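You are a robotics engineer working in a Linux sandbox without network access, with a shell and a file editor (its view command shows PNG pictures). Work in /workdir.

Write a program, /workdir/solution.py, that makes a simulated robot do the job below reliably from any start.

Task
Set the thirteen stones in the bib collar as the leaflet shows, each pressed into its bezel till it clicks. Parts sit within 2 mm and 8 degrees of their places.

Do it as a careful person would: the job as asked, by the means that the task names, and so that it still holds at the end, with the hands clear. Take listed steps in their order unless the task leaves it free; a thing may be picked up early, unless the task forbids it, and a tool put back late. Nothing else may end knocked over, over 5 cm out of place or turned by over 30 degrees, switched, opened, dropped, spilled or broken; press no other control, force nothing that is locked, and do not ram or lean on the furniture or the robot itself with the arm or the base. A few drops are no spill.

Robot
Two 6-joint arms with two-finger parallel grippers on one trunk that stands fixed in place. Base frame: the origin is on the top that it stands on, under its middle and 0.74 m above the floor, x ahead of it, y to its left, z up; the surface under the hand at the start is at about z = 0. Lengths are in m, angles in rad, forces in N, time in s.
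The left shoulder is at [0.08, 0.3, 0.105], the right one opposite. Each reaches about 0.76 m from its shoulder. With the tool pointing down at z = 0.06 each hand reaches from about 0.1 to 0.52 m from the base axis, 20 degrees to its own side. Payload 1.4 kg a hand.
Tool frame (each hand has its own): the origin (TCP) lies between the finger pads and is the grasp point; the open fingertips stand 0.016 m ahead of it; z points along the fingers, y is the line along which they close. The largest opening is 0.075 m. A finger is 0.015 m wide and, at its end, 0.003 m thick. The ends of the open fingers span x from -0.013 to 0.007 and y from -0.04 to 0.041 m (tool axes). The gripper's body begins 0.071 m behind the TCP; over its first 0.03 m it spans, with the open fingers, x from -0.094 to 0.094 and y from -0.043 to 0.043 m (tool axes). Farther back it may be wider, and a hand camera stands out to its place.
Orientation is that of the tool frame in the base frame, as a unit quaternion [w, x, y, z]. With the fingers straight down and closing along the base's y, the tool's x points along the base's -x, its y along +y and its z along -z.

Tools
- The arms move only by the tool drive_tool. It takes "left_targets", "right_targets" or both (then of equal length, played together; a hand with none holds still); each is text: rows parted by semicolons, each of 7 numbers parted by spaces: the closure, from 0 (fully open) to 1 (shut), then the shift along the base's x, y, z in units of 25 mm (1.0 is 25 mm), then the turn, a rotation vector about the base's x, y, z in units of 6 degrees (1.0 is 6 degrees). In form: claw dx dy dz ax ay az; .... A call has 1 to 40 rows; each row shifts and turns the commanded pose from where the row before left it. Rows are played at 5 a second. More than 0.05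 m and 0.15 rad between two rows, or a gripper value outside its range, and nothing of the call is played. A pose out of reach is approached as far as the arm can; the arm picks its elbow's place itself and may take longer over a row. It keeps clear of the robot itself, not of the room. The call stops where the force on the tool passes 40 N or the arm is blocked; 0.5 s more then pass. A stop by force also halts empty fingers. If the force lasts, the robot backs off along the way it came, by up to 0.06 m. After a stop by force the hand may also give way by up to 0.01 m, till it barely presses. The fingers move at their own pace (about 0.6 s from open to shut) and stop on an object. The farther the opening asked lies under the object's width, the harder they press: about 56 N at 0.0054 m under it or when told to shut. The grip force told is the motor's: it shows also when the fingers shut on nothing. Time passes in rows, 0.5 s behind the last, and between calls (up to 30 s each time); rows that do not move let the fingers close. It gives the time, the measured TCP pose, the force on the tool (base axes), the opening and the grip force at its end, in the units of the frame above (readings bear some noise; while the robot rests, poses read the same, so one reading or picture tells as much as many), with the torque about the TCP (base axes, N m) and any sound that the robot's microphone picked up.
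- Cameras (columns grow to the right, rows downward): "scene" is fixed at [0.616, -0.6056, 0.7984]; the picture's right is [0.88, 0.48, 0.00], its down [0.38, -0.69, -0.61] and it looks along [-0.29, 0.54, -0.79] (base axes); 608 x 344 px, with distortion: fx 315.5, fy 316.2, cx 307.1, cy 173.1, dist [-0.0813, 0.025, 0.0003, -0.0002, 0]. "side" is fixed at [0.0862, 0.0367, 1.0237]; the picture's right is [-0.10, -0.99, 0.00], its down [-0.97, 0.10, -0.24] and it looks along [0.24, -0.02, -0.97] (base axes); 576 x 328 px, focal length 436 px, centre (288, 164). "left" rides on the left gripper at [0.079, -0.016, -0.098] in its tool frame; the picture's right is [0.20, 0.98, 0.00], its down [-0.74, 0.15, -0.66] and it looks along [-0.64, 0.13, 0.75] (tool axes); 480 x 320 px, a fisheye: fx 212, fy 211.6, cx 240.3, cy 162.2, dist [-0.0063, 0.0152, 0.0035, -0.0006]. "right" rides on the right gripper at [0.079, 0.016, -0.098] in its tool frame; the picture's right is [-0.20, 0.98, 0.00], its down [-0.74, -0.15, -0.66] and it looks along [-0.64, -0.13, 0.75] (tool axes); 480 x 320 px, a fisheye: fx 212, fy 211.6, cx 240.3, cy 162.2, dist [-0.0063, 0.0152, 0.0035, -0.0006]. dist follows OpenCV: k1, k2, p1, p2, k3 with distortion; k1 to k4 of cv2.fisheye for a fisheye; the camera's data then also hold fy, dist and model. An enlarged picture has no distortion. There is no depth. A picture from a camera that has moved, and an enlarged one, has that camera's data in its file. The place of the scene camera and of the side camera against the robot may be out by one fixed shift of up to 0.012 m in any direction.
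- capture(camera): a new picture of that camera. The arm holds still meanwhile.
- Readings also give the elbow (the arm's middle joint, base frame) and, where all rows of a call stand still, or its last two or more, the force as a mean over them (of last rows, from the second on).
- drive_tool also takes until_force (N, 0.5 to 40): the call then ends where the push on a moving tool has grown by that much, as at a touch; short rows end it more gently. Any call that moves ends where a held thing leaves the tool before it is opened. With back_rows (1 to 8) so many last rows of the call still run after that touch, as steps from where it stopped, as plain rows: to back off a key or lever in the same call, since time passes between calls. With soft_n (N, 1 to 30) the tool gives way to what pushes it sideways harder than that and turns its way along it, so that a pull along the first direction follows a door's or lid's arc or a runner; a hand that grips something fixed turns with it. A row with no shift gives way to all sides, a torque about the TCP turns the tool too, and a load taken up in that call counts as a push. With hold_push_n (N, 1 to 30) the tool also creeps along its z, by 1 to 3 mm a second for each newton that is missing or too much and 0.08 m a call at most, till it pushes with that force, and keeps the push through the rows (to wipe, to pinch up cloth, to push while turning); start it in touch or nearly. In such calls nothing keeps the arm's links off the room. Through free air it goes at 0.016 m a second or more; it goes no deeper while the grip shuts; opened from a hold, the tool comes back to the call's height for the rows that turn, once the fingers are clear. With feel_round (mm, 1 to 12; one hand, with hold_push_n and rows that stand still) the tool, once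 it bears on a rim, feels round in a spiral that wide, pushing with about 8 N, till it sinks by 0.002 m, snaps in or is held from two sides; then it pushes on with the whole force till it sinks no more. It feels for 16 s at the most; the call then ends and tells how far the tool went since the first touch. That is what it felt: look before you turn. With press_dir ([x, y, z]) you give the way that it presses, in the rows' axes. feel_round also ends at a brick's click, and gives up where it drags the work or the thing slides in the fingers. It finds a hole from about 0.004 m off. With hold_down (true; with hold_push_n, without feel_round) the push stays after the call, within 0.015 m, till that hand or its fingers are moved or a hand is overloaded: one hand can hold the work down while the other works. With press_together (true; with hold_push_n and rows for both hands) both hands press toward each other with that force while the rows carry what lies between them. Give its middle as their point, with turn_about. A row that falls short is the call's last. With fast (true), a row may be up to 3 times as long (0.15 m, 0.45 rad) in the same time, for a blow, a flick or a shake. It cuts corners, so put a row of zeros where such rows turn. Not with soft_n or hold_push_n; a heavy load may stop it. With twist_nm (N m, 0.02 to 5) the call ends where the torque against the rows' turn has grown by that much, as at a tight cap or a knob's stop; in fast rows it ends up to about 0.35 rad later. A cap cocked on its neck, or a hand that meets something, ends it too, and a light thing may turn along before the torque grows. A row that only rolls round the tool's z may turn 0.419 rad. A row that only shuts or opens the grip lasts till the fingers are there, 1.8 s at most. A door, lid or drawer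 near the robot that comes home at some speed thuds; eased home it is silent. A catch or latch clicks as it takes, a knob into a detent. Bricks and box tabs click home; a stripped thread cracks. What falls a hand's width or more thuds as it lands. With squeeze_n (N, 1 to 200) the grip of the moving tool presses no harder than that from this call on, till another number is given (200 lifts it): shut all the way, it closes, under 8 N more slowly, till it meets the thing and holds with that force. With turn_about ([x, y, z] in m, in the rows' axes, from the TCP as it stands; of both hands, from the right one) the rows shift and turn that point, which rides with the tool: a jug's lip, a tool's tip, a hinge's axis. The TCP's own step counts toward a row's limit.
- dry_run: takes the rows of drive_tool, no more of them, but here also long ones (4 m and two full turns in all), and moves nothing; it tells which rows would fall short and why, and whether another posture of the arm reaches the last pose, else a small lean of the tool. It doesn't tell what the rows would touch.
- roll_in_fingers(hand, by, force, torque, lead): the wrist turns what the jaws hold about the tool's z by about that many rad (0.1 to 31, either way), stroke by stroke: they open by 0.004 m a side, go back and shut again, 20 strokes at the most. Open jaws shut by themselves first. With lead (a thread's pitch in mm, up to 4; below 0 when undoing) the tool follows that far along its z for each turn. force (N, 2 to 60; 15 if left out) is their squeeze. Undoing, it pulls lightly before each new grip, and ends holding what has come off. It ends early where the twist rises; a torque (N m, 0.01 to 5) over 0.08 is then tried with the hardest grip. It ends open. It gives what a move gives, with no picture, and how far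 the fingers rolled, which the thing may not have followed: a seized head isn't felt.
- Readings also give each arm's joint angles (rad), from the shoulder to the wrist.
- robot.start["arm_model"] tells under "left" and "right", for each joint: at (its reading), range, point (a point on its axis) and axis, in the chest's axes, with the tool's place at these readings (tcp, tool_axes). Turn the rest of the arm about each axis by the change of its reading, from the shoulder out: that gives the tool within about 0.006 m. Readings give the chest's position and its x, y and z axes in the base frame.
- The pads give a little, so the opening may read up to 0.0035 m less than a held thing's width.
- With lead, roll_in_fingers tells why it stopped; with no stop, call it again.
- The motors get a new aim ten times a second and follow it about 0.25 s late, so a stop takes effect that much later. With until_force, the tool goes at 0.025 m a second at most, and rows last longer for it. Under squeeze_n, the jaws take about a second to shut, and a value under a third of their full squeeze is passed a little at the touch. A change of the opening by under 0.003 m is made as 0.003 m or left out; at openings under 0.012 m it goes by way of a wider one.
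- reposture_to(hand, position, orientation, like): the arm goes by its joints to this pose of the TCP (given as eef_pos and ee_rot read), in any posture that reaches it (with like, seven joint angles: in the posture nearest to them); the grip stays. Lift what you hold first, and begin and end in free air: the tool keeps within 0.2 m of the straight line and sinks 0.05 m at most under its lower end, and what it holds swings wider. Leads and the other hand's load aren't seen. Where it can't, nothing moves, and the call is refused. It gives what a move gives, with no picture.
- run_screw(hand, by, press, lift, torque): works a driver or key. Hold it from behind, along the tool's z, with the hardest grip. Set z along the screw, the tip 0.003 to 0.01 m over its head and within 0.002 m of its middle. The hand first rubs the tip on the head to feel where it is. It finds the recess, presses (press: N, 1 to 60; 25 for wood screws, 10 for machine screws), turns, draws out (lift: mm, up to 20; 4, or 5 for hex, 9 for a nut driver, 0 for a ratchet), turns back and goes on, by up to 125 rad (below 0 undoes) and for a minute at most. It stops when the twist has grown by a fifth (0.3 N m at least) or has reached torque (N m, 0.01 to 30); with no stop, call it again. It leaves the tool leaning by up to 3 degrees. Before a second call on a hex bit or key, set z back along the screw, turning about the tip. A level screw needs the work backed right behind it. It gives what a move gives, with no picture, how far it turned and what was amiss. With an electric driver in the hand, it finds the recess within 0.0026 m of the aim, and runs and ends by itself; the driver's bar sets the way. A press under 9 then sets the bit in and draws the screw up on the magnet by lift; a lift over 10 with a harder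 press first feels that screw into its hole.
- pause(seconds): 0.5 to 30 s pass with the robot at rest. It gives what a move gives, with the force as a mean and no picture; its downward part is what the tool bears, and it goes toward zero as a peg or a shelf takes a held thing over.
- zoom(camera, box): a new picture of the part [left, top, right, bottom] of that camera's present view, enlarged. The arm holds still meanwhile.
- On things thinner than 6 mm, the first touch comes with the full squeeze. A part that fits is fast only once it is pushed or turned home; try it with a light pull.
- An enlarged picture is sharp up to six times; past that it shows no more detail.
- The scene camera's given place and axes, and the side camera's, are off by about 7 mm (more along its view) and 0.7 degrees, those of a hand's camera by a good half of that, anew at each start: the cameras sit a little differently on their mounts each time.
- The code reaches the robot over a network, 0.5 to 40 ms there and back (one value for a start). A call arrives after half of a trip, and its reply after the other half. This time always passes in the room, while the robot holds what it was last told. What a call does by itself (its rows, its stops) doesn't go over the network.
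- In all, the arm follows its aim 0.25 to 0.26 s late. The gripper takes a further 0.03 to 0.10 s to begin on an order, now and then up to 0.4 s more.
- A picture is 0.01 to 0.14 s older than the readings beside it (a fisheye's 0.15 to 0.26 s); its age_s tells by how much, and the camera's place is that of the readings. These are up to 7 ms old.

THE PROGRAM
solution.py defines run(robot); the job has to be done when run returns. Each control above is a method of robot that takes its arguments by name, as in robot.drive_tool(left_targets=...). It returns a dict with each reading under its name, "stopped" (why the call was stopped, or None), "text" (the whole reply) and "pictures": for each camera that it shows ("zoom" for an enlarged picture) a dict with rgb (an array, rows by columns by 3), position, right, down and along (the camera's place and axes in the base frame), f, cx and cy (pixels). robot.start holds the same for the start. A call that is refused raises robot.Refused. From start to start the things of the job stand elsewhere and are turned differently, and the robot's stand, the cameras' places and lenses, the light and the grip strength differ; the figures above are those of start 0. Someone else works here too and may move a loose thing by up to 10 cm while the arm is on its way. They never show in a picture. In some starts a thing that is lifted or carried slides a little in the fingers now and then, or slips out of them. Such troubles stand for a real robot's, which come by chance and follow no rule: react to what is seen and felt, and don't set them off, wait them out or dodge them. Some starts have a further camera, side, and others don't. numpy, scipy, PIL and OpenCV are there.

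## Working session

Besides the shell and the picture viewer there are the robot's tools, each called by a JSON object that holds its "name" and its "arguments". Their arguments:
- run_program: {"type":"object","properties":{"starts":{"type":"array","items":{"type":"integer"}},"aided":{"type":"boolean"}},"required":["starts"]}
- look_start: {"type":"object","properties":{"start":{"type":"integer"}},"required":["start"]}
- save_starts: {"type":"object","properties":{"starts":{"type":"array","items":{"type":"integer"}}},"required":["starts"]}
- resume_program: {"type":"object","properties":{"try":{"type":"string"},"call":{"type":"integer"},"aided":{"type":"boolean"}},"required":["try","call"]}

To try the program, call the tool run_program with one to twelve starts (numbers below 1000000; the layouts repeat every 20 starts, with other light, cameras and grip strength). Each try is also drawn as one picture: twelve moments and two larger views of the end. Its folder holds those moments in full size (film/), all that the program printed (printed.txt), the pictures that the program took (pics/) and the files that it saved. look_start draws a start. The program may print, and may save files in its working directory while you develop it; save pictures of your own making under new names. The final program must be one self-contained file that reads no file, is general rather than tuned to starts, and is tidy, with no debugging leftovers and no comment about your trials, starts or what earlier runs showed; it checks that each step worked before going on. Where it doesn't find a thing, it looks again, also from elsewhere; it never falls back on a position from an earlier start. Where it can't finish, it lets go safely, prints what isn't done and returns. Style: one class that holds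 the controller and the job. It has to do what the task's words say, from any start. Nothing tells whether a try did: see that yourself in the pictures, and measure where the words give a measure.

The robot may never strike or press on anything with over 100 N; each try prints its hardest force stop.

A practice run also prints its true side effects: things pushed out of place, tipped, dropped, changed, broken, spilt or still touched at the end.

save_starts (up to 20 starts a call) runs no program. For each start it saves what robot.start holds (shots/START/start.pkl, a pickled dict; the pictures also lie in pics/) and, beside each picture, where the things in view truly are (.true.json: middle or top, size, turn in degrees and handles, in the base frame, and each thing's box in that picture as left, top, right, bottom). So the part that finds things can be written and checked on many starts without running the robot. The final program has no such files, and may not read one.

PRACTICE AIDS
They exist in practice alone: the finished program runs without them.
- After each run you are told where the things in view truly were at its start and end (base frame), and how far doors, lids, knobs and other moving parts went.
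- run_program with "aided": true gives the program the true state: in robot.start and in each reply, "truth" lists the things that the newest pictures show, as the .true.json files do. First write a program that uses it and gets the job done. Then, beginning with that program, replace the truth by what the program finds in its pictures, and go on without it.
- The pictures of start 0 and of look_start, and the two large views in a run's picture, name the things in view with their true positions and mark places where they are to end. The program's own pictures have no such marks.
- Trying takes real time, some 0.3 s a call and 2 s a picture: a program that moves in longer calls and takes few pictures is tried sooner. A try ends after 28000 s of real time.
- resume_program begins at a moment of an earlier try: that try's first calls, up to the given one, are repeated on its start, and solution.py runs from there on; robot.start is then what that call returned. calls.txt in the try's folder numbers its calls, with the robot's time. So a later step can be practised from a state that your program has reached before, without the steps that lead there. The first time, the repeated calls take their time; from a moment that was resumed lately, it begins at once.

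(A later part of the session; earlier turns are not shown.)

{"name": "run_program", "arguments": {"starts": [100,102,104,105,107,108,109,111,113,115,117,118]}}

```text
start 100: the program ran to its end; ended at 843 s after 551 calls; force stops 0; side effects: none; picture: runs/043_start100/film.png
truly, at the start (base frame, m): teal round stone middle [0.339, 0.033, 0.018], turned 84.0 degrees; teal round stone middle [0.47, 0.092, 0.018], turned -165.0 degrees; teal round stone middle [0.403, -0.281, 0.018], turned -62.0 degrees; teal round stone middle [0.306, 0.18, 0.018], turned 71.0 degrees; red round stone middle [0.46, -0.436, 0.018], turned 40.0 degrees; red round stone middle [0.486, -0.327, 0.018], turned 35.0 degrees; yellow round stone middle [0.4, 0.078, 0.018], turned -85.0 degrees; purple hexagon stone middle [0.309, -0.419, 0.018], turned -68.0 degrees; green drop stone middle [0.2, -0.154, 0.006], turned -64.0 degrees; white oval stone middle [0.405, 0.184, 0.018], turned 110.0 degrees; white oval stone middle [0.199, 0.064, 0.006], turned 153.0 degrees; blue square stone middle [0.392, -0.434, 0.018], turned -70.0 degrees; blue square stone middle [0.197, -0.214, 0.006], turned 62.0 degrees; beige project board middle [0.365, -0.12, 0.009], turned -90.0 degrees; bib collar middle [0.378, -0.12, 0.015], turned -90.0 degrees; leaflet middle [0.633, -0.123, 0.133], turned -90.0 degrees
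truly, at the end (base frame, m): teal round stone middle [0.348, -0.149, 0.021], turned -23.0 degrees; teal round stone middle [0.349, -0.088, 0.021], turned -47.0 degrees; teal round stone middle [0.391, -0.194, 0.021], turned -49.0 degrees; teal round stone middle [0.392, -0.044, 0.021], turned 172.0 degrees; red round stone middle [0.365, -0.176, 0.021], turned 9.0 degrees; red round stone middle [0.366, -0.062, 0.021], turned 4.0 degrees; yellow round stone middle [0.343, -0.119, 0.021], turned 157.0 degrees; purple hexagon stone middle [0.313, -0.118, 0.021], turned -30.0 degrees; green drop stone middle [0.279, -0.118, 0.021], turned -92.0 degrees; white oval stone middle [0.314, -0.084, 0.021], turned 91.0 degrees; white oval stone middle [0.313, -0.152, 0.021], turned 94.0 degrees; blue square stone middle [0.331, -0.182, 0.021], turned -91.0 degrees; blue square stone middle [0.331, -0.055, 0.021], turned -90.0 degrees; bib collar middle [0.376, -0.119, 0.015], turned -90.0 degrees; beige project board middle [0.365, -0.12, 0.009], turned -90.0 degrees; leaflet middle [0.633, -0.123, 0.133], turned -90.0 degrees
all thirteen stones clicked home

start 102: the program ran to its end; ended at 1129 s after 706 calls; force stops 0; side effects: none; picture: runs/043_start102/film.png
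truly, at the start (base frame, m): teal round stone middle [0.404, 0.244, 0.018], turned -89.0 degrees; teal round stone middle [0.359, 0.143, 0.018], turned -14.0 degrees; teal round stone middle [0.354, -0.169, 0.018], turned 23.0 degrees; teal round stone middle [0.224, 0.2, 0.018], turned 131.0 degrees; red round stone middle [0.388, -0.258, 0.018], turned 172.0 degrees; red round stone middle [0.402, -0.185, 0.018], turned -28.0 degrees; yellow round stone middle [0.398, 0.195, 0.018], turned 29.0 degrees; purple hexagon stone middle [0.231, -0.291, 0.018], turned -176.0 degrees; green drop stone middle [0.259, 0.369, 0.018], turned 16.0 degrees; white oval stone middle [0.301, 0.39, 0.006], turned -77.0 degrees; white oval stone middle [0.18, 0.19, 0.018], turned -43.0 degrees; blue square stone middle [0.337, -0.275, 0.018], turned 123.0 degrees; blue square stone middle [0.299, -0.328, 0.006], turned -12.0 degrees; beige project board middle [0.315, 0.03, 0.009], turned -90.0 degrees; bib collar middle [0.328, 0.03, 0.015], turned -90.0 degrees; leaflet middle [0.573, 0.03, 0.133], turned -90.0 degrees
truly, at the end (base frame, m): teal round stone middle [0.342, 0.104, 0.021], turned -105.0 degrees; teal round stone middle [0.3, -0.002, 0.021], turned -60.0 degrees; teal round stone middle [0.342, -0.046, 0.021], turned 52.0 degrees; teal round stone middle [0.3, 0.06, 0.021], turned 115.0 degrees; red round stone middle [0.316, -0.028, 0.021], turned -151.0 degrees; red round stone middle [0.317, 0.086, 0.021], turned -85.0 degrees; yellow round stone middle [0.294, 0.029, 0.021], turned 1.0 degrees; purple hexagon stone middle [0.264, 0.029, 0.021], turned -90.0 degrees; green drop stone middle [0.23, 0.029, 0.021], turned -92.0 degrees; white oval stone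 middle [0.265, -0.005, 0.021], turned -90.0 degrees; white oval stone middle [0.265, 0.063, 0.021], turned 88.0 degrees; blue square stone middle [0.282, 0.092, 0.021], turned 90.0 degrees; blue square stone middle [0.282, -0.034, 0.021], turned 0.0 degrees; bib collar middle [0.327, 0.029, 0.015], turned -90.0 degrees; beige project board middle [0.315, 0.03, 0.009], turned -90.0 degrees; leaflet middle [0.573, 0.03, 0.133], turned -90.0 degrees
trying again: the white stone is not where it was
trying again: the white stone is not where it was
trying again: the purple stone is not where it was
all thirteen stones clicked home

start 104: the program ran to its end; ended at 963 s after 647 calls; force stops 0; side effects: none; picture: runs/043_start104/film.png
truly, at the start (base frame, m): teal round stone middle [0.356, -0.003, 0.018], turned 40.0 degrees; teal round stone middle [0.29, -0.021, 0.018], turned -87.0 degrees; teal round stone middle [0.395, 0.033, 0.018], turned -50.0 degrees; teal round stone middle [0.129, 0.023, 0.018], turned 129.0 degrees; red round stone middle [0.658, -0.195, 0.018], turned 117.0 degrees; red round stone middle [0.59, -0.163, 0.018], turned -103.0 degrees; yellow round stone middle [0.397, 0.076, 0.018], turned -142.0 degrees; purple hexagon stone middle [0.506, -0.318, 0.018], turned 100.0 degrees; green drop stone middle [0.214, -0.066, 0.018], turned 102.0 degrees; white oval stone middle [0.22, 0.155, 0.018], turned 73.0 degrees; white oval stone middle [0.129, 0.085, 0.018], turned 116.0 degrees; blue square stone middle [0.596, -0.284, 0.018], turned -81.0 degrees; blue square stone middle [0.315, -0.215, 0.018], turned -1.0 degrees; bib collar middle [0.423, -0.1, 0.015], turned -45.0 degrees; beige project board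 middle [0.414, -0.11, 0.009], turned -45.0 degrees; leaflet middle [0.593, 0.084, 0.133], turned -45.0 degrees
truly, at the end (base frame, m): teal round stone middle [0.424, -0.145, 0.021], turned 24.0 degrees; teal round stone middle [0.381, -0.1, 0.021], turned -120.0 degrees; teal round stone middle [0.485, -0.147, 0.021], turned -100.0 degrees; teal round stone middle [0.381, -0.039, 0.021], turned 98.0 degrees; red round stone middle [0.454, -0.152, 0.021], turned 131.0 degrees; red round stone middle [0.375, -0.07, 0.021], turned -80.0 degrees; yellow round stone middle [0.398, -0.127, 0.021], turned 82.0 degrees; purple hexagon stone middle [0.376, -0.148, 0.021], turned 74.0 degrees; green drop stone middle [0.352, -0.171, 0.021], turned -47.0 degrees; white oval stone middle [0.354, -0.123, 0.021], turned -47.0 degrees; white oval stone middle [0.401, -0.171, 0.021], turned 134.0 degrees; blue square stone middle [0.434, -0.18, 0.021], turned -46.0 degrees; blue square stone middle [0.346, -0.089, 0.021], turned 44.0 degrees; bib collar middle [0.422, -0.103, 0.015], turned -46.0 degrees; beige project board middle [0.414, -0.11, 0.009], turned -45.0 degrees; leaflet middle [0.593, 0.084, 0.133], turned -45.0 degrees
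trying again: the blue stone is not where it was
trying again: no blue stone is in sight
trying again: no blue stone is in sight
all thirteen stones clicked home

start 105: the program ran to its end; ended at 770 s after 509 calls; force stops 0; side effects: none; picture: runs/043_start105/film.png
truly, at the start (base frame, m): teal round stone middle [0.382, 0.19, 0.018], turned -158.0 degrees; teal round stone middle [0.475, 0.2, 0.018], turned 126.0 degrees; teal round stone middle [0.352, -0.168, 0.018], turned -69.0 degrees; teal round stone middle [0.29, 0.285, 0.018], turned -159.0 degrees; red round stone middle [0.347, -0.35, 0.018], turned -120.0 degrees; red round stone middle [0.5, -0.14, 0.018], turned -48.0 degrees; yellow round stone middle [0.345, 0.168, 0.018], turned -11.0 degrees; purple hexagon stone middle [0.198, -0.056, 0.006], turned -44.0 degrees; green drop stone middle [0.23, 0.23, 0.018], turned 116.0 degrees; white oval stone middle [0.355, 0.282, 0.018], turned -80.0 degrees; white oval stone middle [0.184, 0.185, 0.006], turned -116.0 degrees; blue square stone middle [0.425, -0.284, 0.018], turned 177.0 degrees; blue square stone middle [0.27, -0.188, 0.018], turned 32.0 degrees; beige project board middle [0.365, -0.02, 0.009], turned -90.0 degrees; bib collar middle [0.378, -0.02, 0.015], turned -90.0 degrees; leaflet middle [0.633, 0.001, 0.133], turned -90.0 degrees
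truly, at the end (base frame, m): teal round stone middle [0.351, -0.05, 0.021], turned 96.0 degrees; teal round stone middle [0.351, 0.011, 0.021], turned 156.0 degrees; teal round stone middle [0.394, -0.094, 0.021], turned -123.0 degrees; teal round stone middle [0.393, 0.056, 0.021], turned 158.0 degrees; red round stone middle [0.368, -0.077, 0.021], turned -108.0 degrees; red round stone middle [0.367, 0.037, 0.021], turned -18.0 degrees; yellow round stone middle [0.345, -0.02, 0.021], turned -72.0 degrees; purple hexagon stone middle [0.315, -0.02, 0.021], turned 90.0 degrees; green drop stone middle [0.281, -0.02, 0.021], turned -87.0 degrees; white oval stone middle [0.316, 0.014, 0.021], turned -88.0 degrees; white oval stone middle [0.316, -0.054, 0.021], turned -88.0 degrees; blue square stone middle [0.334, -0.083, 0.021], turned -180.0 degrees; blue square stone middle [0.333, 0.043, 0.021], turned 1.0 degrees; bib collar middle [0.378, -0.019, 0.015], turned -89.0 degrees; beige project board middle [0.365, -0.02, 0.009], turned -90.0 degrees
trying again: the teal stone is not where it was
all thirteen stones clicked home

start 107: the program ran to its end; ended at 825 s after 538 calls; force stops 0; side effects: none; picture: runs/043_start107/film.png
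truly, at the start (base frame, m): teal round stone middle [0.467, 0.153, 0.018], turned -27.0 degrees; teal round stone middle [0.394, 0.195, 0.018], turned -55.0 degrees; teal round stone middle [0.435, -0.186, 0.018], turned 89.0 degrees; teal round stone middle [0.268, 0.284, 0.018], turned 145.0 degrees; red round stone middle [0.445, -0.316, 0.018], turned -91.0 degrees; red round stone middle [0.45, 0.099, 0.018], turned 124.0 degrees; yellow round stone middle [0.334, 0.142, 0.018], turned -94.0 degrees; purple hexagon stone middle [0.242, -0.231, 0.018], turned 147.0 degrees; green drop stone middle [0.236, 0.216, 0.018], turned 79.0 degrees; white oval stone middle [0.337, 0.316, 0.018], turned 159.0 degrees; white oval stone middle [0.303, 0.235, 0.018], turned 109.0 degrees; blue square stone middle [0.386, -0.32, 0.018], turned 113.0 degrees; blue square stone middle [0.121, -0.056, 0.006], turned -18.0 degrees; beige project board middle [0.365, -0.02, 0.009], turned -90.0 degrees; bib collar middle [0.378, -0.02, 0.015], turned -90.0 degrees; leaflet middle [0.634, -0.028, 0.133], turned -89.0 degrees
truly, at the end (base frame, m): teal round stone middle [0.354, -0.054, 0.021], turned -24.0 degrees; teal round stone middle [0.353, 0.007, 0.021], turned -22.0 degrees; teal round stone middle [0.397, -0.098, 0.021], turned 108.0 degrees; teal round stone middle [0.395, 0.052, 0.021], turned 176.0 degrees; red round stone middle [0.369, 0.034, 0.021], turned -147.0 degrees; red round stone middle [0.371, -0.08, 0.021], turned -100.0 degrees; yellow round stone middle [0.347, -0.024, 0.021], turned -33.0 degrees; purple hexagon stone middle [0.317, -0.024, 0.021], turned 151.0 degrees; green drop stone middle [0.283, -0.025, 0.021], turned -88.0 degrees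; white oval stone middle [0.318, 0.01, 0.021], turned 91.0 degrees; white oval stone middle [0.319, -0.058, 0.021], turned 92.0 degrees; blue square stone middle [0.336, -0.087, 0.021], turned 90.0 degrees; blue square stone middle [0.334, 0.039, 0.021], turned 91.0 degrees; bib collar middle [0.381, -0.023, 0.015], turned -89.0 degrees; beige project board middle [0.365, -0.02, 0.009], turned -90.0 degrees
trying again: what looked like a red stone has not its shape
trying again: the red stone is not where it was
all thirteen stones clicked home

start 108: the program ran to its end; ended at 768 s after 502 calls; force stops 0; side effects: none; picture: runs/043_start108/film.png
truly, at the start (base frame, m): teal round stone middle [0.393, 0.002, 0.018], turned -59.0 degrees; teal round stone middle [0.392, -0.261, 0.018], turned -33.0 degrees; teal round stone middle [0.421, -0.307, 0.018], turned -51.0 degrees; teal round stone middle [0.305, 0.154, 0.018], turned 94.0 degrees; red round stone middle [0.352, -0.371, 0.018], turned 1.0 degrees; red round stone middle [0.491, -0.295, 0.018], turned -156.0 degrees; yellow round stone middle [0.401, 0.043, 0.018], turned -30.0 degrees; purple hexagon stone middle [0.277, -0.452, 0.018], turned 175.0 degrees; green drop stone middle [0.217, 0.126, 0.018], turned 144.0 degrees; white oval stone middle [0.361, 0.236, 0.006], turned -175.0 degrees; white oval stone middle [0.313, 0.0, 0.018], turned -80.0 degrees; blue square stone middle [0.406, -0.403, 0.018], turned 14.0 degrees; blue square stone middle [0.226, -0.199, 0.018], turned -146.0 degrees; beige project board middle [0.365, -0.12, 0.009], turned -90.0 degrees; bib collar middle [0.378, -0.12, 0.015], turned -90.0 degrees; leaflet middle [0.637, -0.116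, 0.133], turned -89.0 degrees
truly, at the end (base frame, m): teal round stone middle [0.35, -0.089, 0.021], turned 15.0 degrees; teal round stone middle [0.35, -0.151, 0.021], turned -2.0 degrees; teal round stone middle [0.393, -0.194, 0.021], turned -39.0 degrees; teal round stone middle [0.392, -0.045, 0.021], turned -176.0 degrees; red round stone middle [0.368, -0.177, 0.021], turned 30.0 degrees; red round stone middle [0.367, -0.063, 0.021], turned 154.0 degrees; yellow round stone middle [0.344, -0.12, 0.021], turned 58.0 degrees; purple hexagon stone middle [0.314, -0.12, 0.021], turned -89.0 degrees; green drop stone middle [0.28, -0.12, 0.021], turned -91.0 degrees; white oval stone middle [0.315, -0.086, 0.021], turned 91.0 degrees; white oval stone middle [0.315, -0.154, 0.021], turned -91.0 degrees; blue square stone middle [0.333, -0.183, 0.021], turned 0.0 degrees; blue square stone middle [0.332, -0.057, 0.021], turned -179.0 degrees; bib collar middle [0.378, -0.12, 0.015], turned -90.0 degrees; beige project board middle [0.365, -0.12, 0.009], turned -90.0 degrees; leaflet middle [0.637, -0.116, 0.133], turned -89.0 degrees
all thirteen stones clicked home

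start 109: the program ran to its end; ended at 780 s after 517 calls; force stops 0; side effects: none; picture: runs/043_start109/film.png
truly, at the start (base frame, m): teal round stone middle [0.488, -0.179, 0.018], turned -158.0 degrees; teal round stone middle [0.468, 0.121, 0.018], turned 37.0 degrees; teal round stone middle [0.329, -0.193, 0.018], turned -75.0 degrees; teal round stone middle [0.248, 0.171, 0.018], turned -128.0 degrees; red round stone middle [0.441, -0.257, 0.018], turned 130.0 degrees; red round stone middle [0.434, -0.156, 0.018], turned 38.0 degrees; yellow round stone middle [0.399, 0.119, 0.018], turned 106.0 degrees; purple hexagon stone middle [0.198, -0.154, 0.006], turned -118.0 degrees; green drop stone middle [0.268, 0.271, 0.018], turned 88.0 degrees; white oval stone middle [0.418, 0.244, 0.018], turned -146.0 degrees; white oval stone middle [0.22, 0.216, 0.018], turned 121.0 degrees; blue square stone middle [0.448, -0.31, 0.018], turned 85.0 degrees; blue square stone middle [0.264, -0.284, 0.018], turned 171.0 degrees; beige project board middle [0.365, -0.02, 0.009], turned -90.0 degrees; bib collar middle [0.378, -0.02, 0.015], turned -90.0 degrees; leaflet middle [0.632, -0.023, 0.133], turned -92.0 degrees
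truly, at the end (base frame, m): teal round stone middle [0.35, -0.054, 0.021], turned 143.0 degrees; teal round stone middle [0.349, 0.008, 0.021], turned 53.0 degrees; teal round stone middle [0.393, -0.097, 0.021], turned -63.0 degrees; teal round stone middle [0.391, 0.052, 0.021], turned -173.0 degrees; red round stone middle [0.367, -0.08, 0.021], turned 156.0 degrees; red round stone middle [0.366, 0.034, 0.021], turned 170.0 degrees; yellow round stone middle [0.344, -0.023, 0.021], turned 153.0 degrees; purple hexagon stone middle [0.314, -0.023, 0.021], turned -89.0 degrees; green drop stone middle [0.28, -0.024, 0.021], turned -86.0 degrees; white oval stone middle [0.314, 0.011, 0.021], turned -87.0 degrees; white oval stone middle [0.315, -0.057, 0.021], turned 91.0 degrees; blue square stone middle [0.333, -0.086, 0.021], turned 91.0 degrees; blue square stone middle [0.331, 0.04, 0.021], turned -179.0 degrees; bib collar middle [0.377, -0.023, 0.015], turned -89.0 degrees; beige project board middle [0.365, -0.02, 0.009], turned -90.0 degrees
trying again: the teal stone is not where it was
all thirteen stones clicked home

start 111: the program ran to its end; ended at 872 s after 582 calls; force stops 0; side effects: none; picture: runs/043_start111/film.png
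truly, at the start (base frame, m): teal round stone middle [0.49, 0.13, 0.018], turned -142.0 degrees; teal round stone middle [0.34, 0.168, 0.018], turned -116.0 degrees; teal round stone middle [0.402, -0.247, 0.018], turned 75.0 degrees; teal round stone middle [0.187, -0.026, 0.007], turned 81.0 degrees; red round stone middle [0.433, -0.377, 0.006], turned -81.0 degrees; red round stone middle [0.359, -0.192, 0.018], turned 103.0 degrees; yellow round stone middle [0.371, 0.207, 0.018], turned -93.0 degrees; purple hexagon stone middle [0.207, -0.223, 0.011], turned 90.0 degrees; green drop stone middle [0.298, 0.301, 0.018], turned -98.0 degrees; white oval stone middle [0.41, 0.268, 0.018], turned -165.0 degrees; white oval stone middle [0.23, 0.152, 0.018], turned -111.0 degrees; blue square stone middle [0.363, -0.378, 0.006], turned -63.0 degrees; blue square stone middle [0.235, -0.175, 0.018], turned -52.0 degrees; beige project board middle [0.365, -0.02, 0.009], turned -90.0 degrees; bib collar middle [0.378, -0.02, 0.015], turned -90.0 degrees; leaflet middle [0.623, -0.02, 0.133], turned -90.0 degrees
truly, at the end (base frame, m): teal round stone middle [0.35, 0.014, 0.021], turned 24.0 degrees; teal round stone middle [0.393, 0.058, 0.021], turned 169.0 degrees; teal round stone middle [0.35, -0.047, 0.021], turned 120.0 degrees; teal round stone middle [0.392, -0.091, 0.021], turned 128.0 degrees; red round stone middle [0.367, -0.073, 0.021], turned 8.0 degrees; red round stone middle [0.367, 0.04, 0.021], turned 29.0 degrees; yellow round stone middle [0.344, -0.016, 0.021], turned 147.0 degrees; purple hexagon stone middle [0.314, -0.016, 0.021], turned 29.0 degrees; green drop stone middle [0.28, -0.016, 0.021], turned -90.0 degrees; white oval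 stone middle [0.315, 0.018, 0.021], turned -87.0 degrees; white oval stone middle [0.315, -0.05, 0.021], turned -88.0 degrees; blue square stone middle [0.332, -0.08, 0.021], turned 1.0 degrees; blue square stone middle [0.332, 0.047, 0.021], turned -90.0 degrees; bib collar middle [0.377, -0.017, 0.015], turned -90.0 degrees; beige project board middle [0.365, -0.02, 0.009], turned -90.0 degrees
all thirteen stones clicked home

start 113: the program ran to its end; ended at 1488 s after 1028 calls; force stops 0; side effects: none; picture: runs/043_start113/film.png
truly, at the start (base frame, m): teal round stone middle [0.419, -0.246, 0.018], turned 86.0 degrees; teal round stone middle [0.431, 0.104, 0.018], turned 100.0 degrees; teal round stone middle [0.49, -0.298, 0.018], turned -179.0 degrees; teal round stone middle [0.28, 0.231, 0.006], turned 59.0 degrees; red round stone middle [0.359, -0.474, 0.006], turned 44.0 degrees; red round stone middle [0.364, -0.321, 0.018], turned 43.0 degrees; yellow round stone middle [0.482, 0.008, 0.018], turned 88.0 degrees; purple hexagon stone middle [0.149, -0.296, 0.006], turned -121.0 degrees; green drop stone middle [0.312, 0.081, 0.018], turned 61.0 degrees; white oval stone middle [0.445, 0.161, 0.018], turned 44.0 degrees; white oval stone middle [0.197, 0.067, 0.006], turned -19.0 degrees; blue square stone middle [0.344, -0.432, 0.018], turned -81.0 degrees; blue square stone middle [0.193, -0.177, 0.006], turned 151.0 degrees; beige project board middle [0.365, -0.12, 0.009], turned -90.0 degrees; bib collar middle [0.378, -0.12, 0.015], turned -90.0 degrees; leaflet middle [0.636, -0.069, 0.133], turned -91.0 degrees
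truly, at the end (base frame, m): teal round stone middle [0.348, -0.15, 0.021], turned 99.0 degrees; teal round stone middle [0.349, -0.089, 0.021], turned 39.0 degrees; teal round stone middle [0.39, -0.195, 0.021], turned 106.0 degrees; teal round stone middle [0.393, -0.045, 0.021], turned 40.0 degrees; red round stone middle [0.365, -0.177, 0.021], turned 131.0 degrees; red round stone middle [0.367, -0.063, 0.021], turned 43.0 degrees; yellow round stone middle [0.343, -0.119, 0.021], turned 102.0 degrees; purple hexagon stone middle [0.313, -0.119, 0.021], turned -91.0 degrees; green drop stone middle [0.279, -0.118, 0.021], turned -90.0 degrees; white oval stone middle [0.315, -0.085, 0.021], turned 89.0 degrees; white oval stone middle [0.313, -0.153, 0.021], turned -92.0 degrees; blue square stone middle [0.33, -0.182, 0.021], turned -91.0 degrees; blue square stone middle [0.332, -0.056, 0.021], turned 0.0 degrees; bib collar middle [0.376, -0.12, 0.015], turned -91.0 degrees; beige project board middle [0.365, -0.12, 0.009], turned -90.0 degrees
all thirteen stones clicked home

start 115: the program ran to its end; ended at 827 s after 535 calls; force stops 0; side effects: none; picture: runs/043_start115/film.png
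truly, at the start (base frame, m): teal round stone middle [0.326, 0.035, 0.018], turned -96.0 degrees; teal round stone middle [0.437, -0.26, 0.018], turned 149.0 degrees; teal round stone middle [0.477, -0.268, 0.018], turned -112.0 degrees; teal round stone middle [0.164, 0.096, 0.006], turned 51.0 degrees; red round stone middle [0.486, -0.356, 0.018], turned -148.0 degrees; red round stone middle [0.397, -0.321, 0.018], turned -174.0 degrees; yellow round stone middle [0.383, 0.001, 0.018], turned 32.0 degrees; purple hexagon stone middle [0.246, -0.284, 0.018], turned 176.0 degrees; green drop stone middle [0.293, 0.124, 0.018], turned 87.0 degrees; white oval stone middle [0.415, 0.16, 0.018], turned -97.0 degrees; white oval stone middle [0.254, 0.213, 0.018], turned 41.0 degrees; blue square stone middle [0.439, -0.397, 0.018], turned 36.0 degrees; blue square stone middle [0.199, -0.23, 0.006], turned 82.0 degrees; beige project board middle [0.365, -0.12, 0.009], turned -90.0 degrees; bib collar middle [0.378, -0.12, 0.015], turned -90.0 degrees; leaflet middle [0.626, -0.106, 0.133], turned -90.0 degrees
truly, at the end (base frame, m): teal round stone middle [0.35, -0.092, 0.021], turned 173.0 degrees; teal round stone middle [0.352, -0.153, 0.021], turned -180.0 degrees; teal round stone middle [0.396, -0.196, 0.021], turned -161.0 degrees; teal round stone middle [0.391, -0.046, 0.021], turned 5.0 degrees; red round stone middle [0.37, -0.179, 0.021], turned -42.0 degrees; red round stone middle [0.366, -0.065, 0.021], turned -136.0 degrees; yellow round stone middle [0.345, -0.123, 0.021], turned -72.0 degrees; purple hexagon stone middle [0.315, -0.124, 0.021], turned -149.0 degrees; green drop stone middle [0.281, -0.125, 0.021], turned -87.0 degrees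; white oval stone middle [0.317, -0.158, 0.021], turned -86.0 degrees; white oval stone middle [0.315, -0.09, 0.021], turned 92.0 degrees; blue square stone middle [0.335, -0.186, 0.021], turned 92.0 degrees; blue square stone middle [0.331, -0.06, 0.021], turned 91.0 degrees; bib collar middle [0.378, -0.122, 0.015], turned -88.0 degrees; beige project board middle [0.365, -0.12, 0.009], turned -90.0 degrees; leaflet middle [0.626, -0.106, 0.133], turned -90.0 degrees
all thirteen stones clicked home

start 117: the program ran to its end; ended at 871 s after 590 calls; force stops 0; side effects: none; picture: runs/043_start117/film.png
truly, at the start (base frame, m): teal round stone middle [0.431, 0.03, 0.018], turned -83.0 degrees; teal round stone middle [0.443, 0.08, 0.018], turned 98.0 degrees; teal round stone middle [0.489, -0.324, 0.018], turned -40.0 degrees; teal round stone middle [0.234, 0.038, 0.018], turned 15.0 degrees; red round stone middle [0.446, -0.386, 0.018], turned 81.0 degrees; red round stone middle [0.384, -0.265, 0.018], turned -169.0 degrees; yellow round stone middle [0.332, -0.232, 0.018], turned -97.0 degrees; purple hexagon stone middle [0.201, -0.257, 0.006], turned -115.0 degrees; green drop stone middle [0.219, 0.131, 0.018], turned 139.0 degrees; white oval stone middle [0.474, 0.158, 0.018], turned -43.0 degrees; white oval stone middle [0.258, 0.125, 0.018], turned 3.0 degrees; blue square stone middle [0.441, -0.457, 0.018], turned -101.0 degrees; blue square stone middle [0.197, -0.137, 0.006], turned -91.0 degrees; beige project board middle [0.365, -0.12, 0.009], turned -90.0 degrees; bib collar middle [0.378, -0.12, 0.015], turned -90.0 degrees; leaflet middle [0.637, -0.13, 0.133], turned -90.0 degrees
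truly, at the end (base frame, m): teal round stone middle [0.354, -0.153, 0.021], turned 155.0 degrees; teal round stone middle [0.396, -0.047, 0.021], turned -126.0 degrees; teal round stone middle [0.397, -0.197, 0.021], turned 41.0 degrees; teal round stone middle [0.353, -0.092, 0.021], turned -2.0 degrees; red round stone middle [0.371, -0.179, 0.021], turned 123.0 degrees; red round stone middle [0.37, -0.066, 0.021], turned -126.0 degrees; yellow round stone middle [0.348, -0.123, 0.021], turned -129.0 degrees; purple hexagon stone middle [0.318, -0.123, 0.021], turned -29.0 degrees; green drop stone middle [0.284, -0.123, 0.021], turned -92.0 degrees; white oval stone middle [0.319, -0.089, 0.021], turned -90.0 degrees; white oval stone middle [0.319, -0.157, 0.021], turned -91.0 degrees; blue square stone middle [0.336, -0.186, 0.021], turned -90.0 degrees; blue square stone middle [0.336, -0.06, 0.021], turned -90.0 degrees; bib collar middle [0.381, -0.122, 0.015], turned -90.0 degrees; beige project board middle [0.365, -0.12, 0.009], turned -90.0 degrees; leaflet middle [0.637, -0.13, 0.133], turned -90.0 degrees
all thirteen stones clicked home

start 118: the program ran to its end; ended at 874 s after 628 calls; force stops 0; side effects: none; picture: runs/043_start118/film.png
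truly, at the start (base frame, m): teal round stone middle [0.417, -0.241, 0.018], turned -6.0 degrees; teal round stone middle [0.427, 0.067, 0.018], turned 71.0 degrees; teal round stone middle [0.401, -0.281, 0.018], turned -171.0 degrees; teal round stone middle [0.294, 0.162, 0.018], turned 110.0 degrees; red round stone middle [0.361, -0.38, 0.018], turned -28.0 degrees; red round stone middle [0.479, -0.305, 0.018], turned -168.0 degrees; yellow round stone middle [0.471, 0.071, 0.018], turned 74.0 degrees; purple hexagon stone middle [0.197, -0.332, 0.006], turned -127.0 degrees; green drop stone middle [0.312, 0.203, 0.018], turned -115.0 degrees; white oval stone middle [0.391, 0.172, 0.018], turned -151.0 degrees; white oval stone middle [0.293, 0.027, 0.018], turned 158.0 degrees; blue square stone middle [0.367, -0.44, 0.018], turned -89.0 degrees; blue square stone middle [0.249, -0.266, 0.018], turned 0.0 degrees; beige project board middle [0.365, -0.12, 0.009], turned -90.0 degrees; bib collar middle [0.378, -0.12, 0.015], turned -90.0 degrees; leaflet middle [0.636, -0.15, 0.133], turned -89.0 degrees
truly, at the end (base frame, m): teal round stone middle [0.349, -0.151, 0.021], turned 20.0 degrees; teal round stone middle [0.351, -0.089, 0.021], turned -19.0 degrees; teal round stone middle [0.391, -0.196, 0.021], turned -158.0 degrees; teal round stone middle [0.395, -0.046, 0.021], turned -27.0 degrees; red round stone middle [0.365, -0.177, 0.021], turned 0.0 degrees; red round stone middle [0.369, -0.063, 0.021], turned -51.0 degrees; yellow round stone middle [0.344, -0.12, 0.021], turned 21.0 degrees; purple hexagon stone middle [0.314, -0.119, 0.021], turned -151.0 degrees; green drop stone middle [0.28, -0.118, 0.021], turned -93.0 degrees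; white oval stone middle [0.316, -0.085, 0.021], turned -91.0 degrees; white oval stone middle [0.314, -0.153, 0.021], turned 88.0 degrees; blue square stone middle [0.331, -0.183, 0.021], turned -92.0 degrees; blue square stone middle [0.334, -0.056, 0.021], turned -2.0 degrees; bib collar middle [0.378, -0.121, 0.015], turned -92.0 degrees; beige project board middle [0.365, -0.12, 0.009], turned -90.0 degrees; leaflet middle [0.636, -0.15, 0.133], turned -89.0 degrees
all thirteen stones clicked home
```

View /workdir/runs/043_start107/film.png

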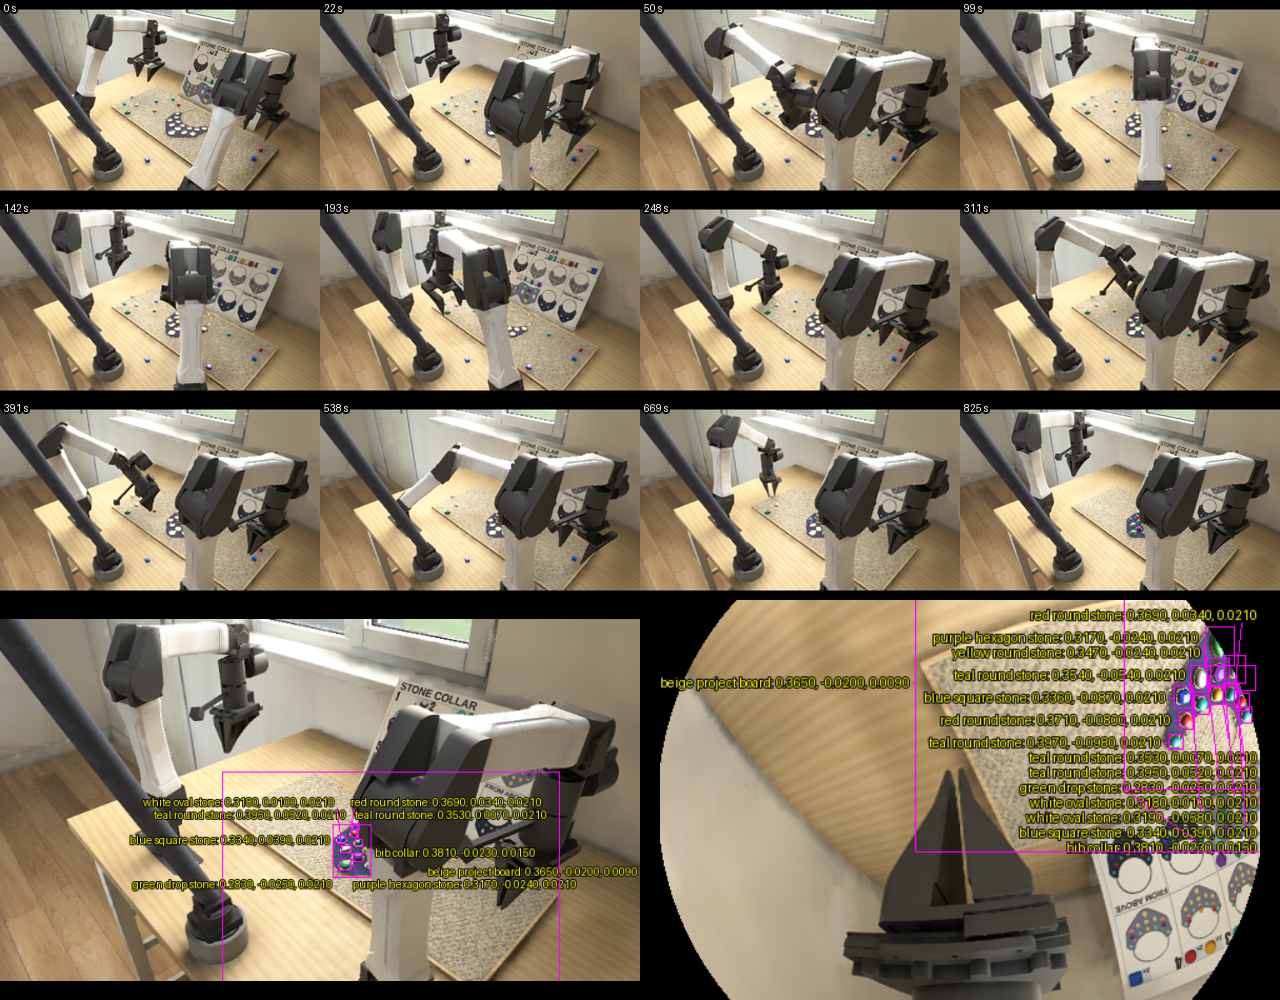

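```bash
cd /workdir && ls runs/043_start107 runs/043_start107/film && tail -3 runs/043_start107/calls.txt | cut -c1-300 && for d in runs/043_*; do echo $d $(grep -ci "leant\|thud\|blocked\|pop" $d/calls.txt) $(wc -l < $d/printed.txt); done
```

```text
runs/043_start107:
calls.txt
film
film.png
pics
printed.txt
solution.py

runs/043_start107/film:
00_0s.png
01_22s.png
02_50s.png
03_99s.png
04_142s.png
05_193s.png
06_248s.png
07_311s.png
08_391s.png
09_538s.png
10_669s.png
11_825s.png
536 819.8 s drive_tool
537 821.4 s drive_tool
538 825.1 s drive_tool
runs/043_start100 0 1
runs/043_start102 0 4
runs/043_start104 0 4
runs/043_start105 0 2
runs/043_start107 0 3
runs/043_start108 0 1
runs/043_start109 0 2
runs/043_start111 0 1
runs/043_start113 0 1
runs/043_start115 0 1
runs/043_start117 0 1
runs/043_start118 0 1
```

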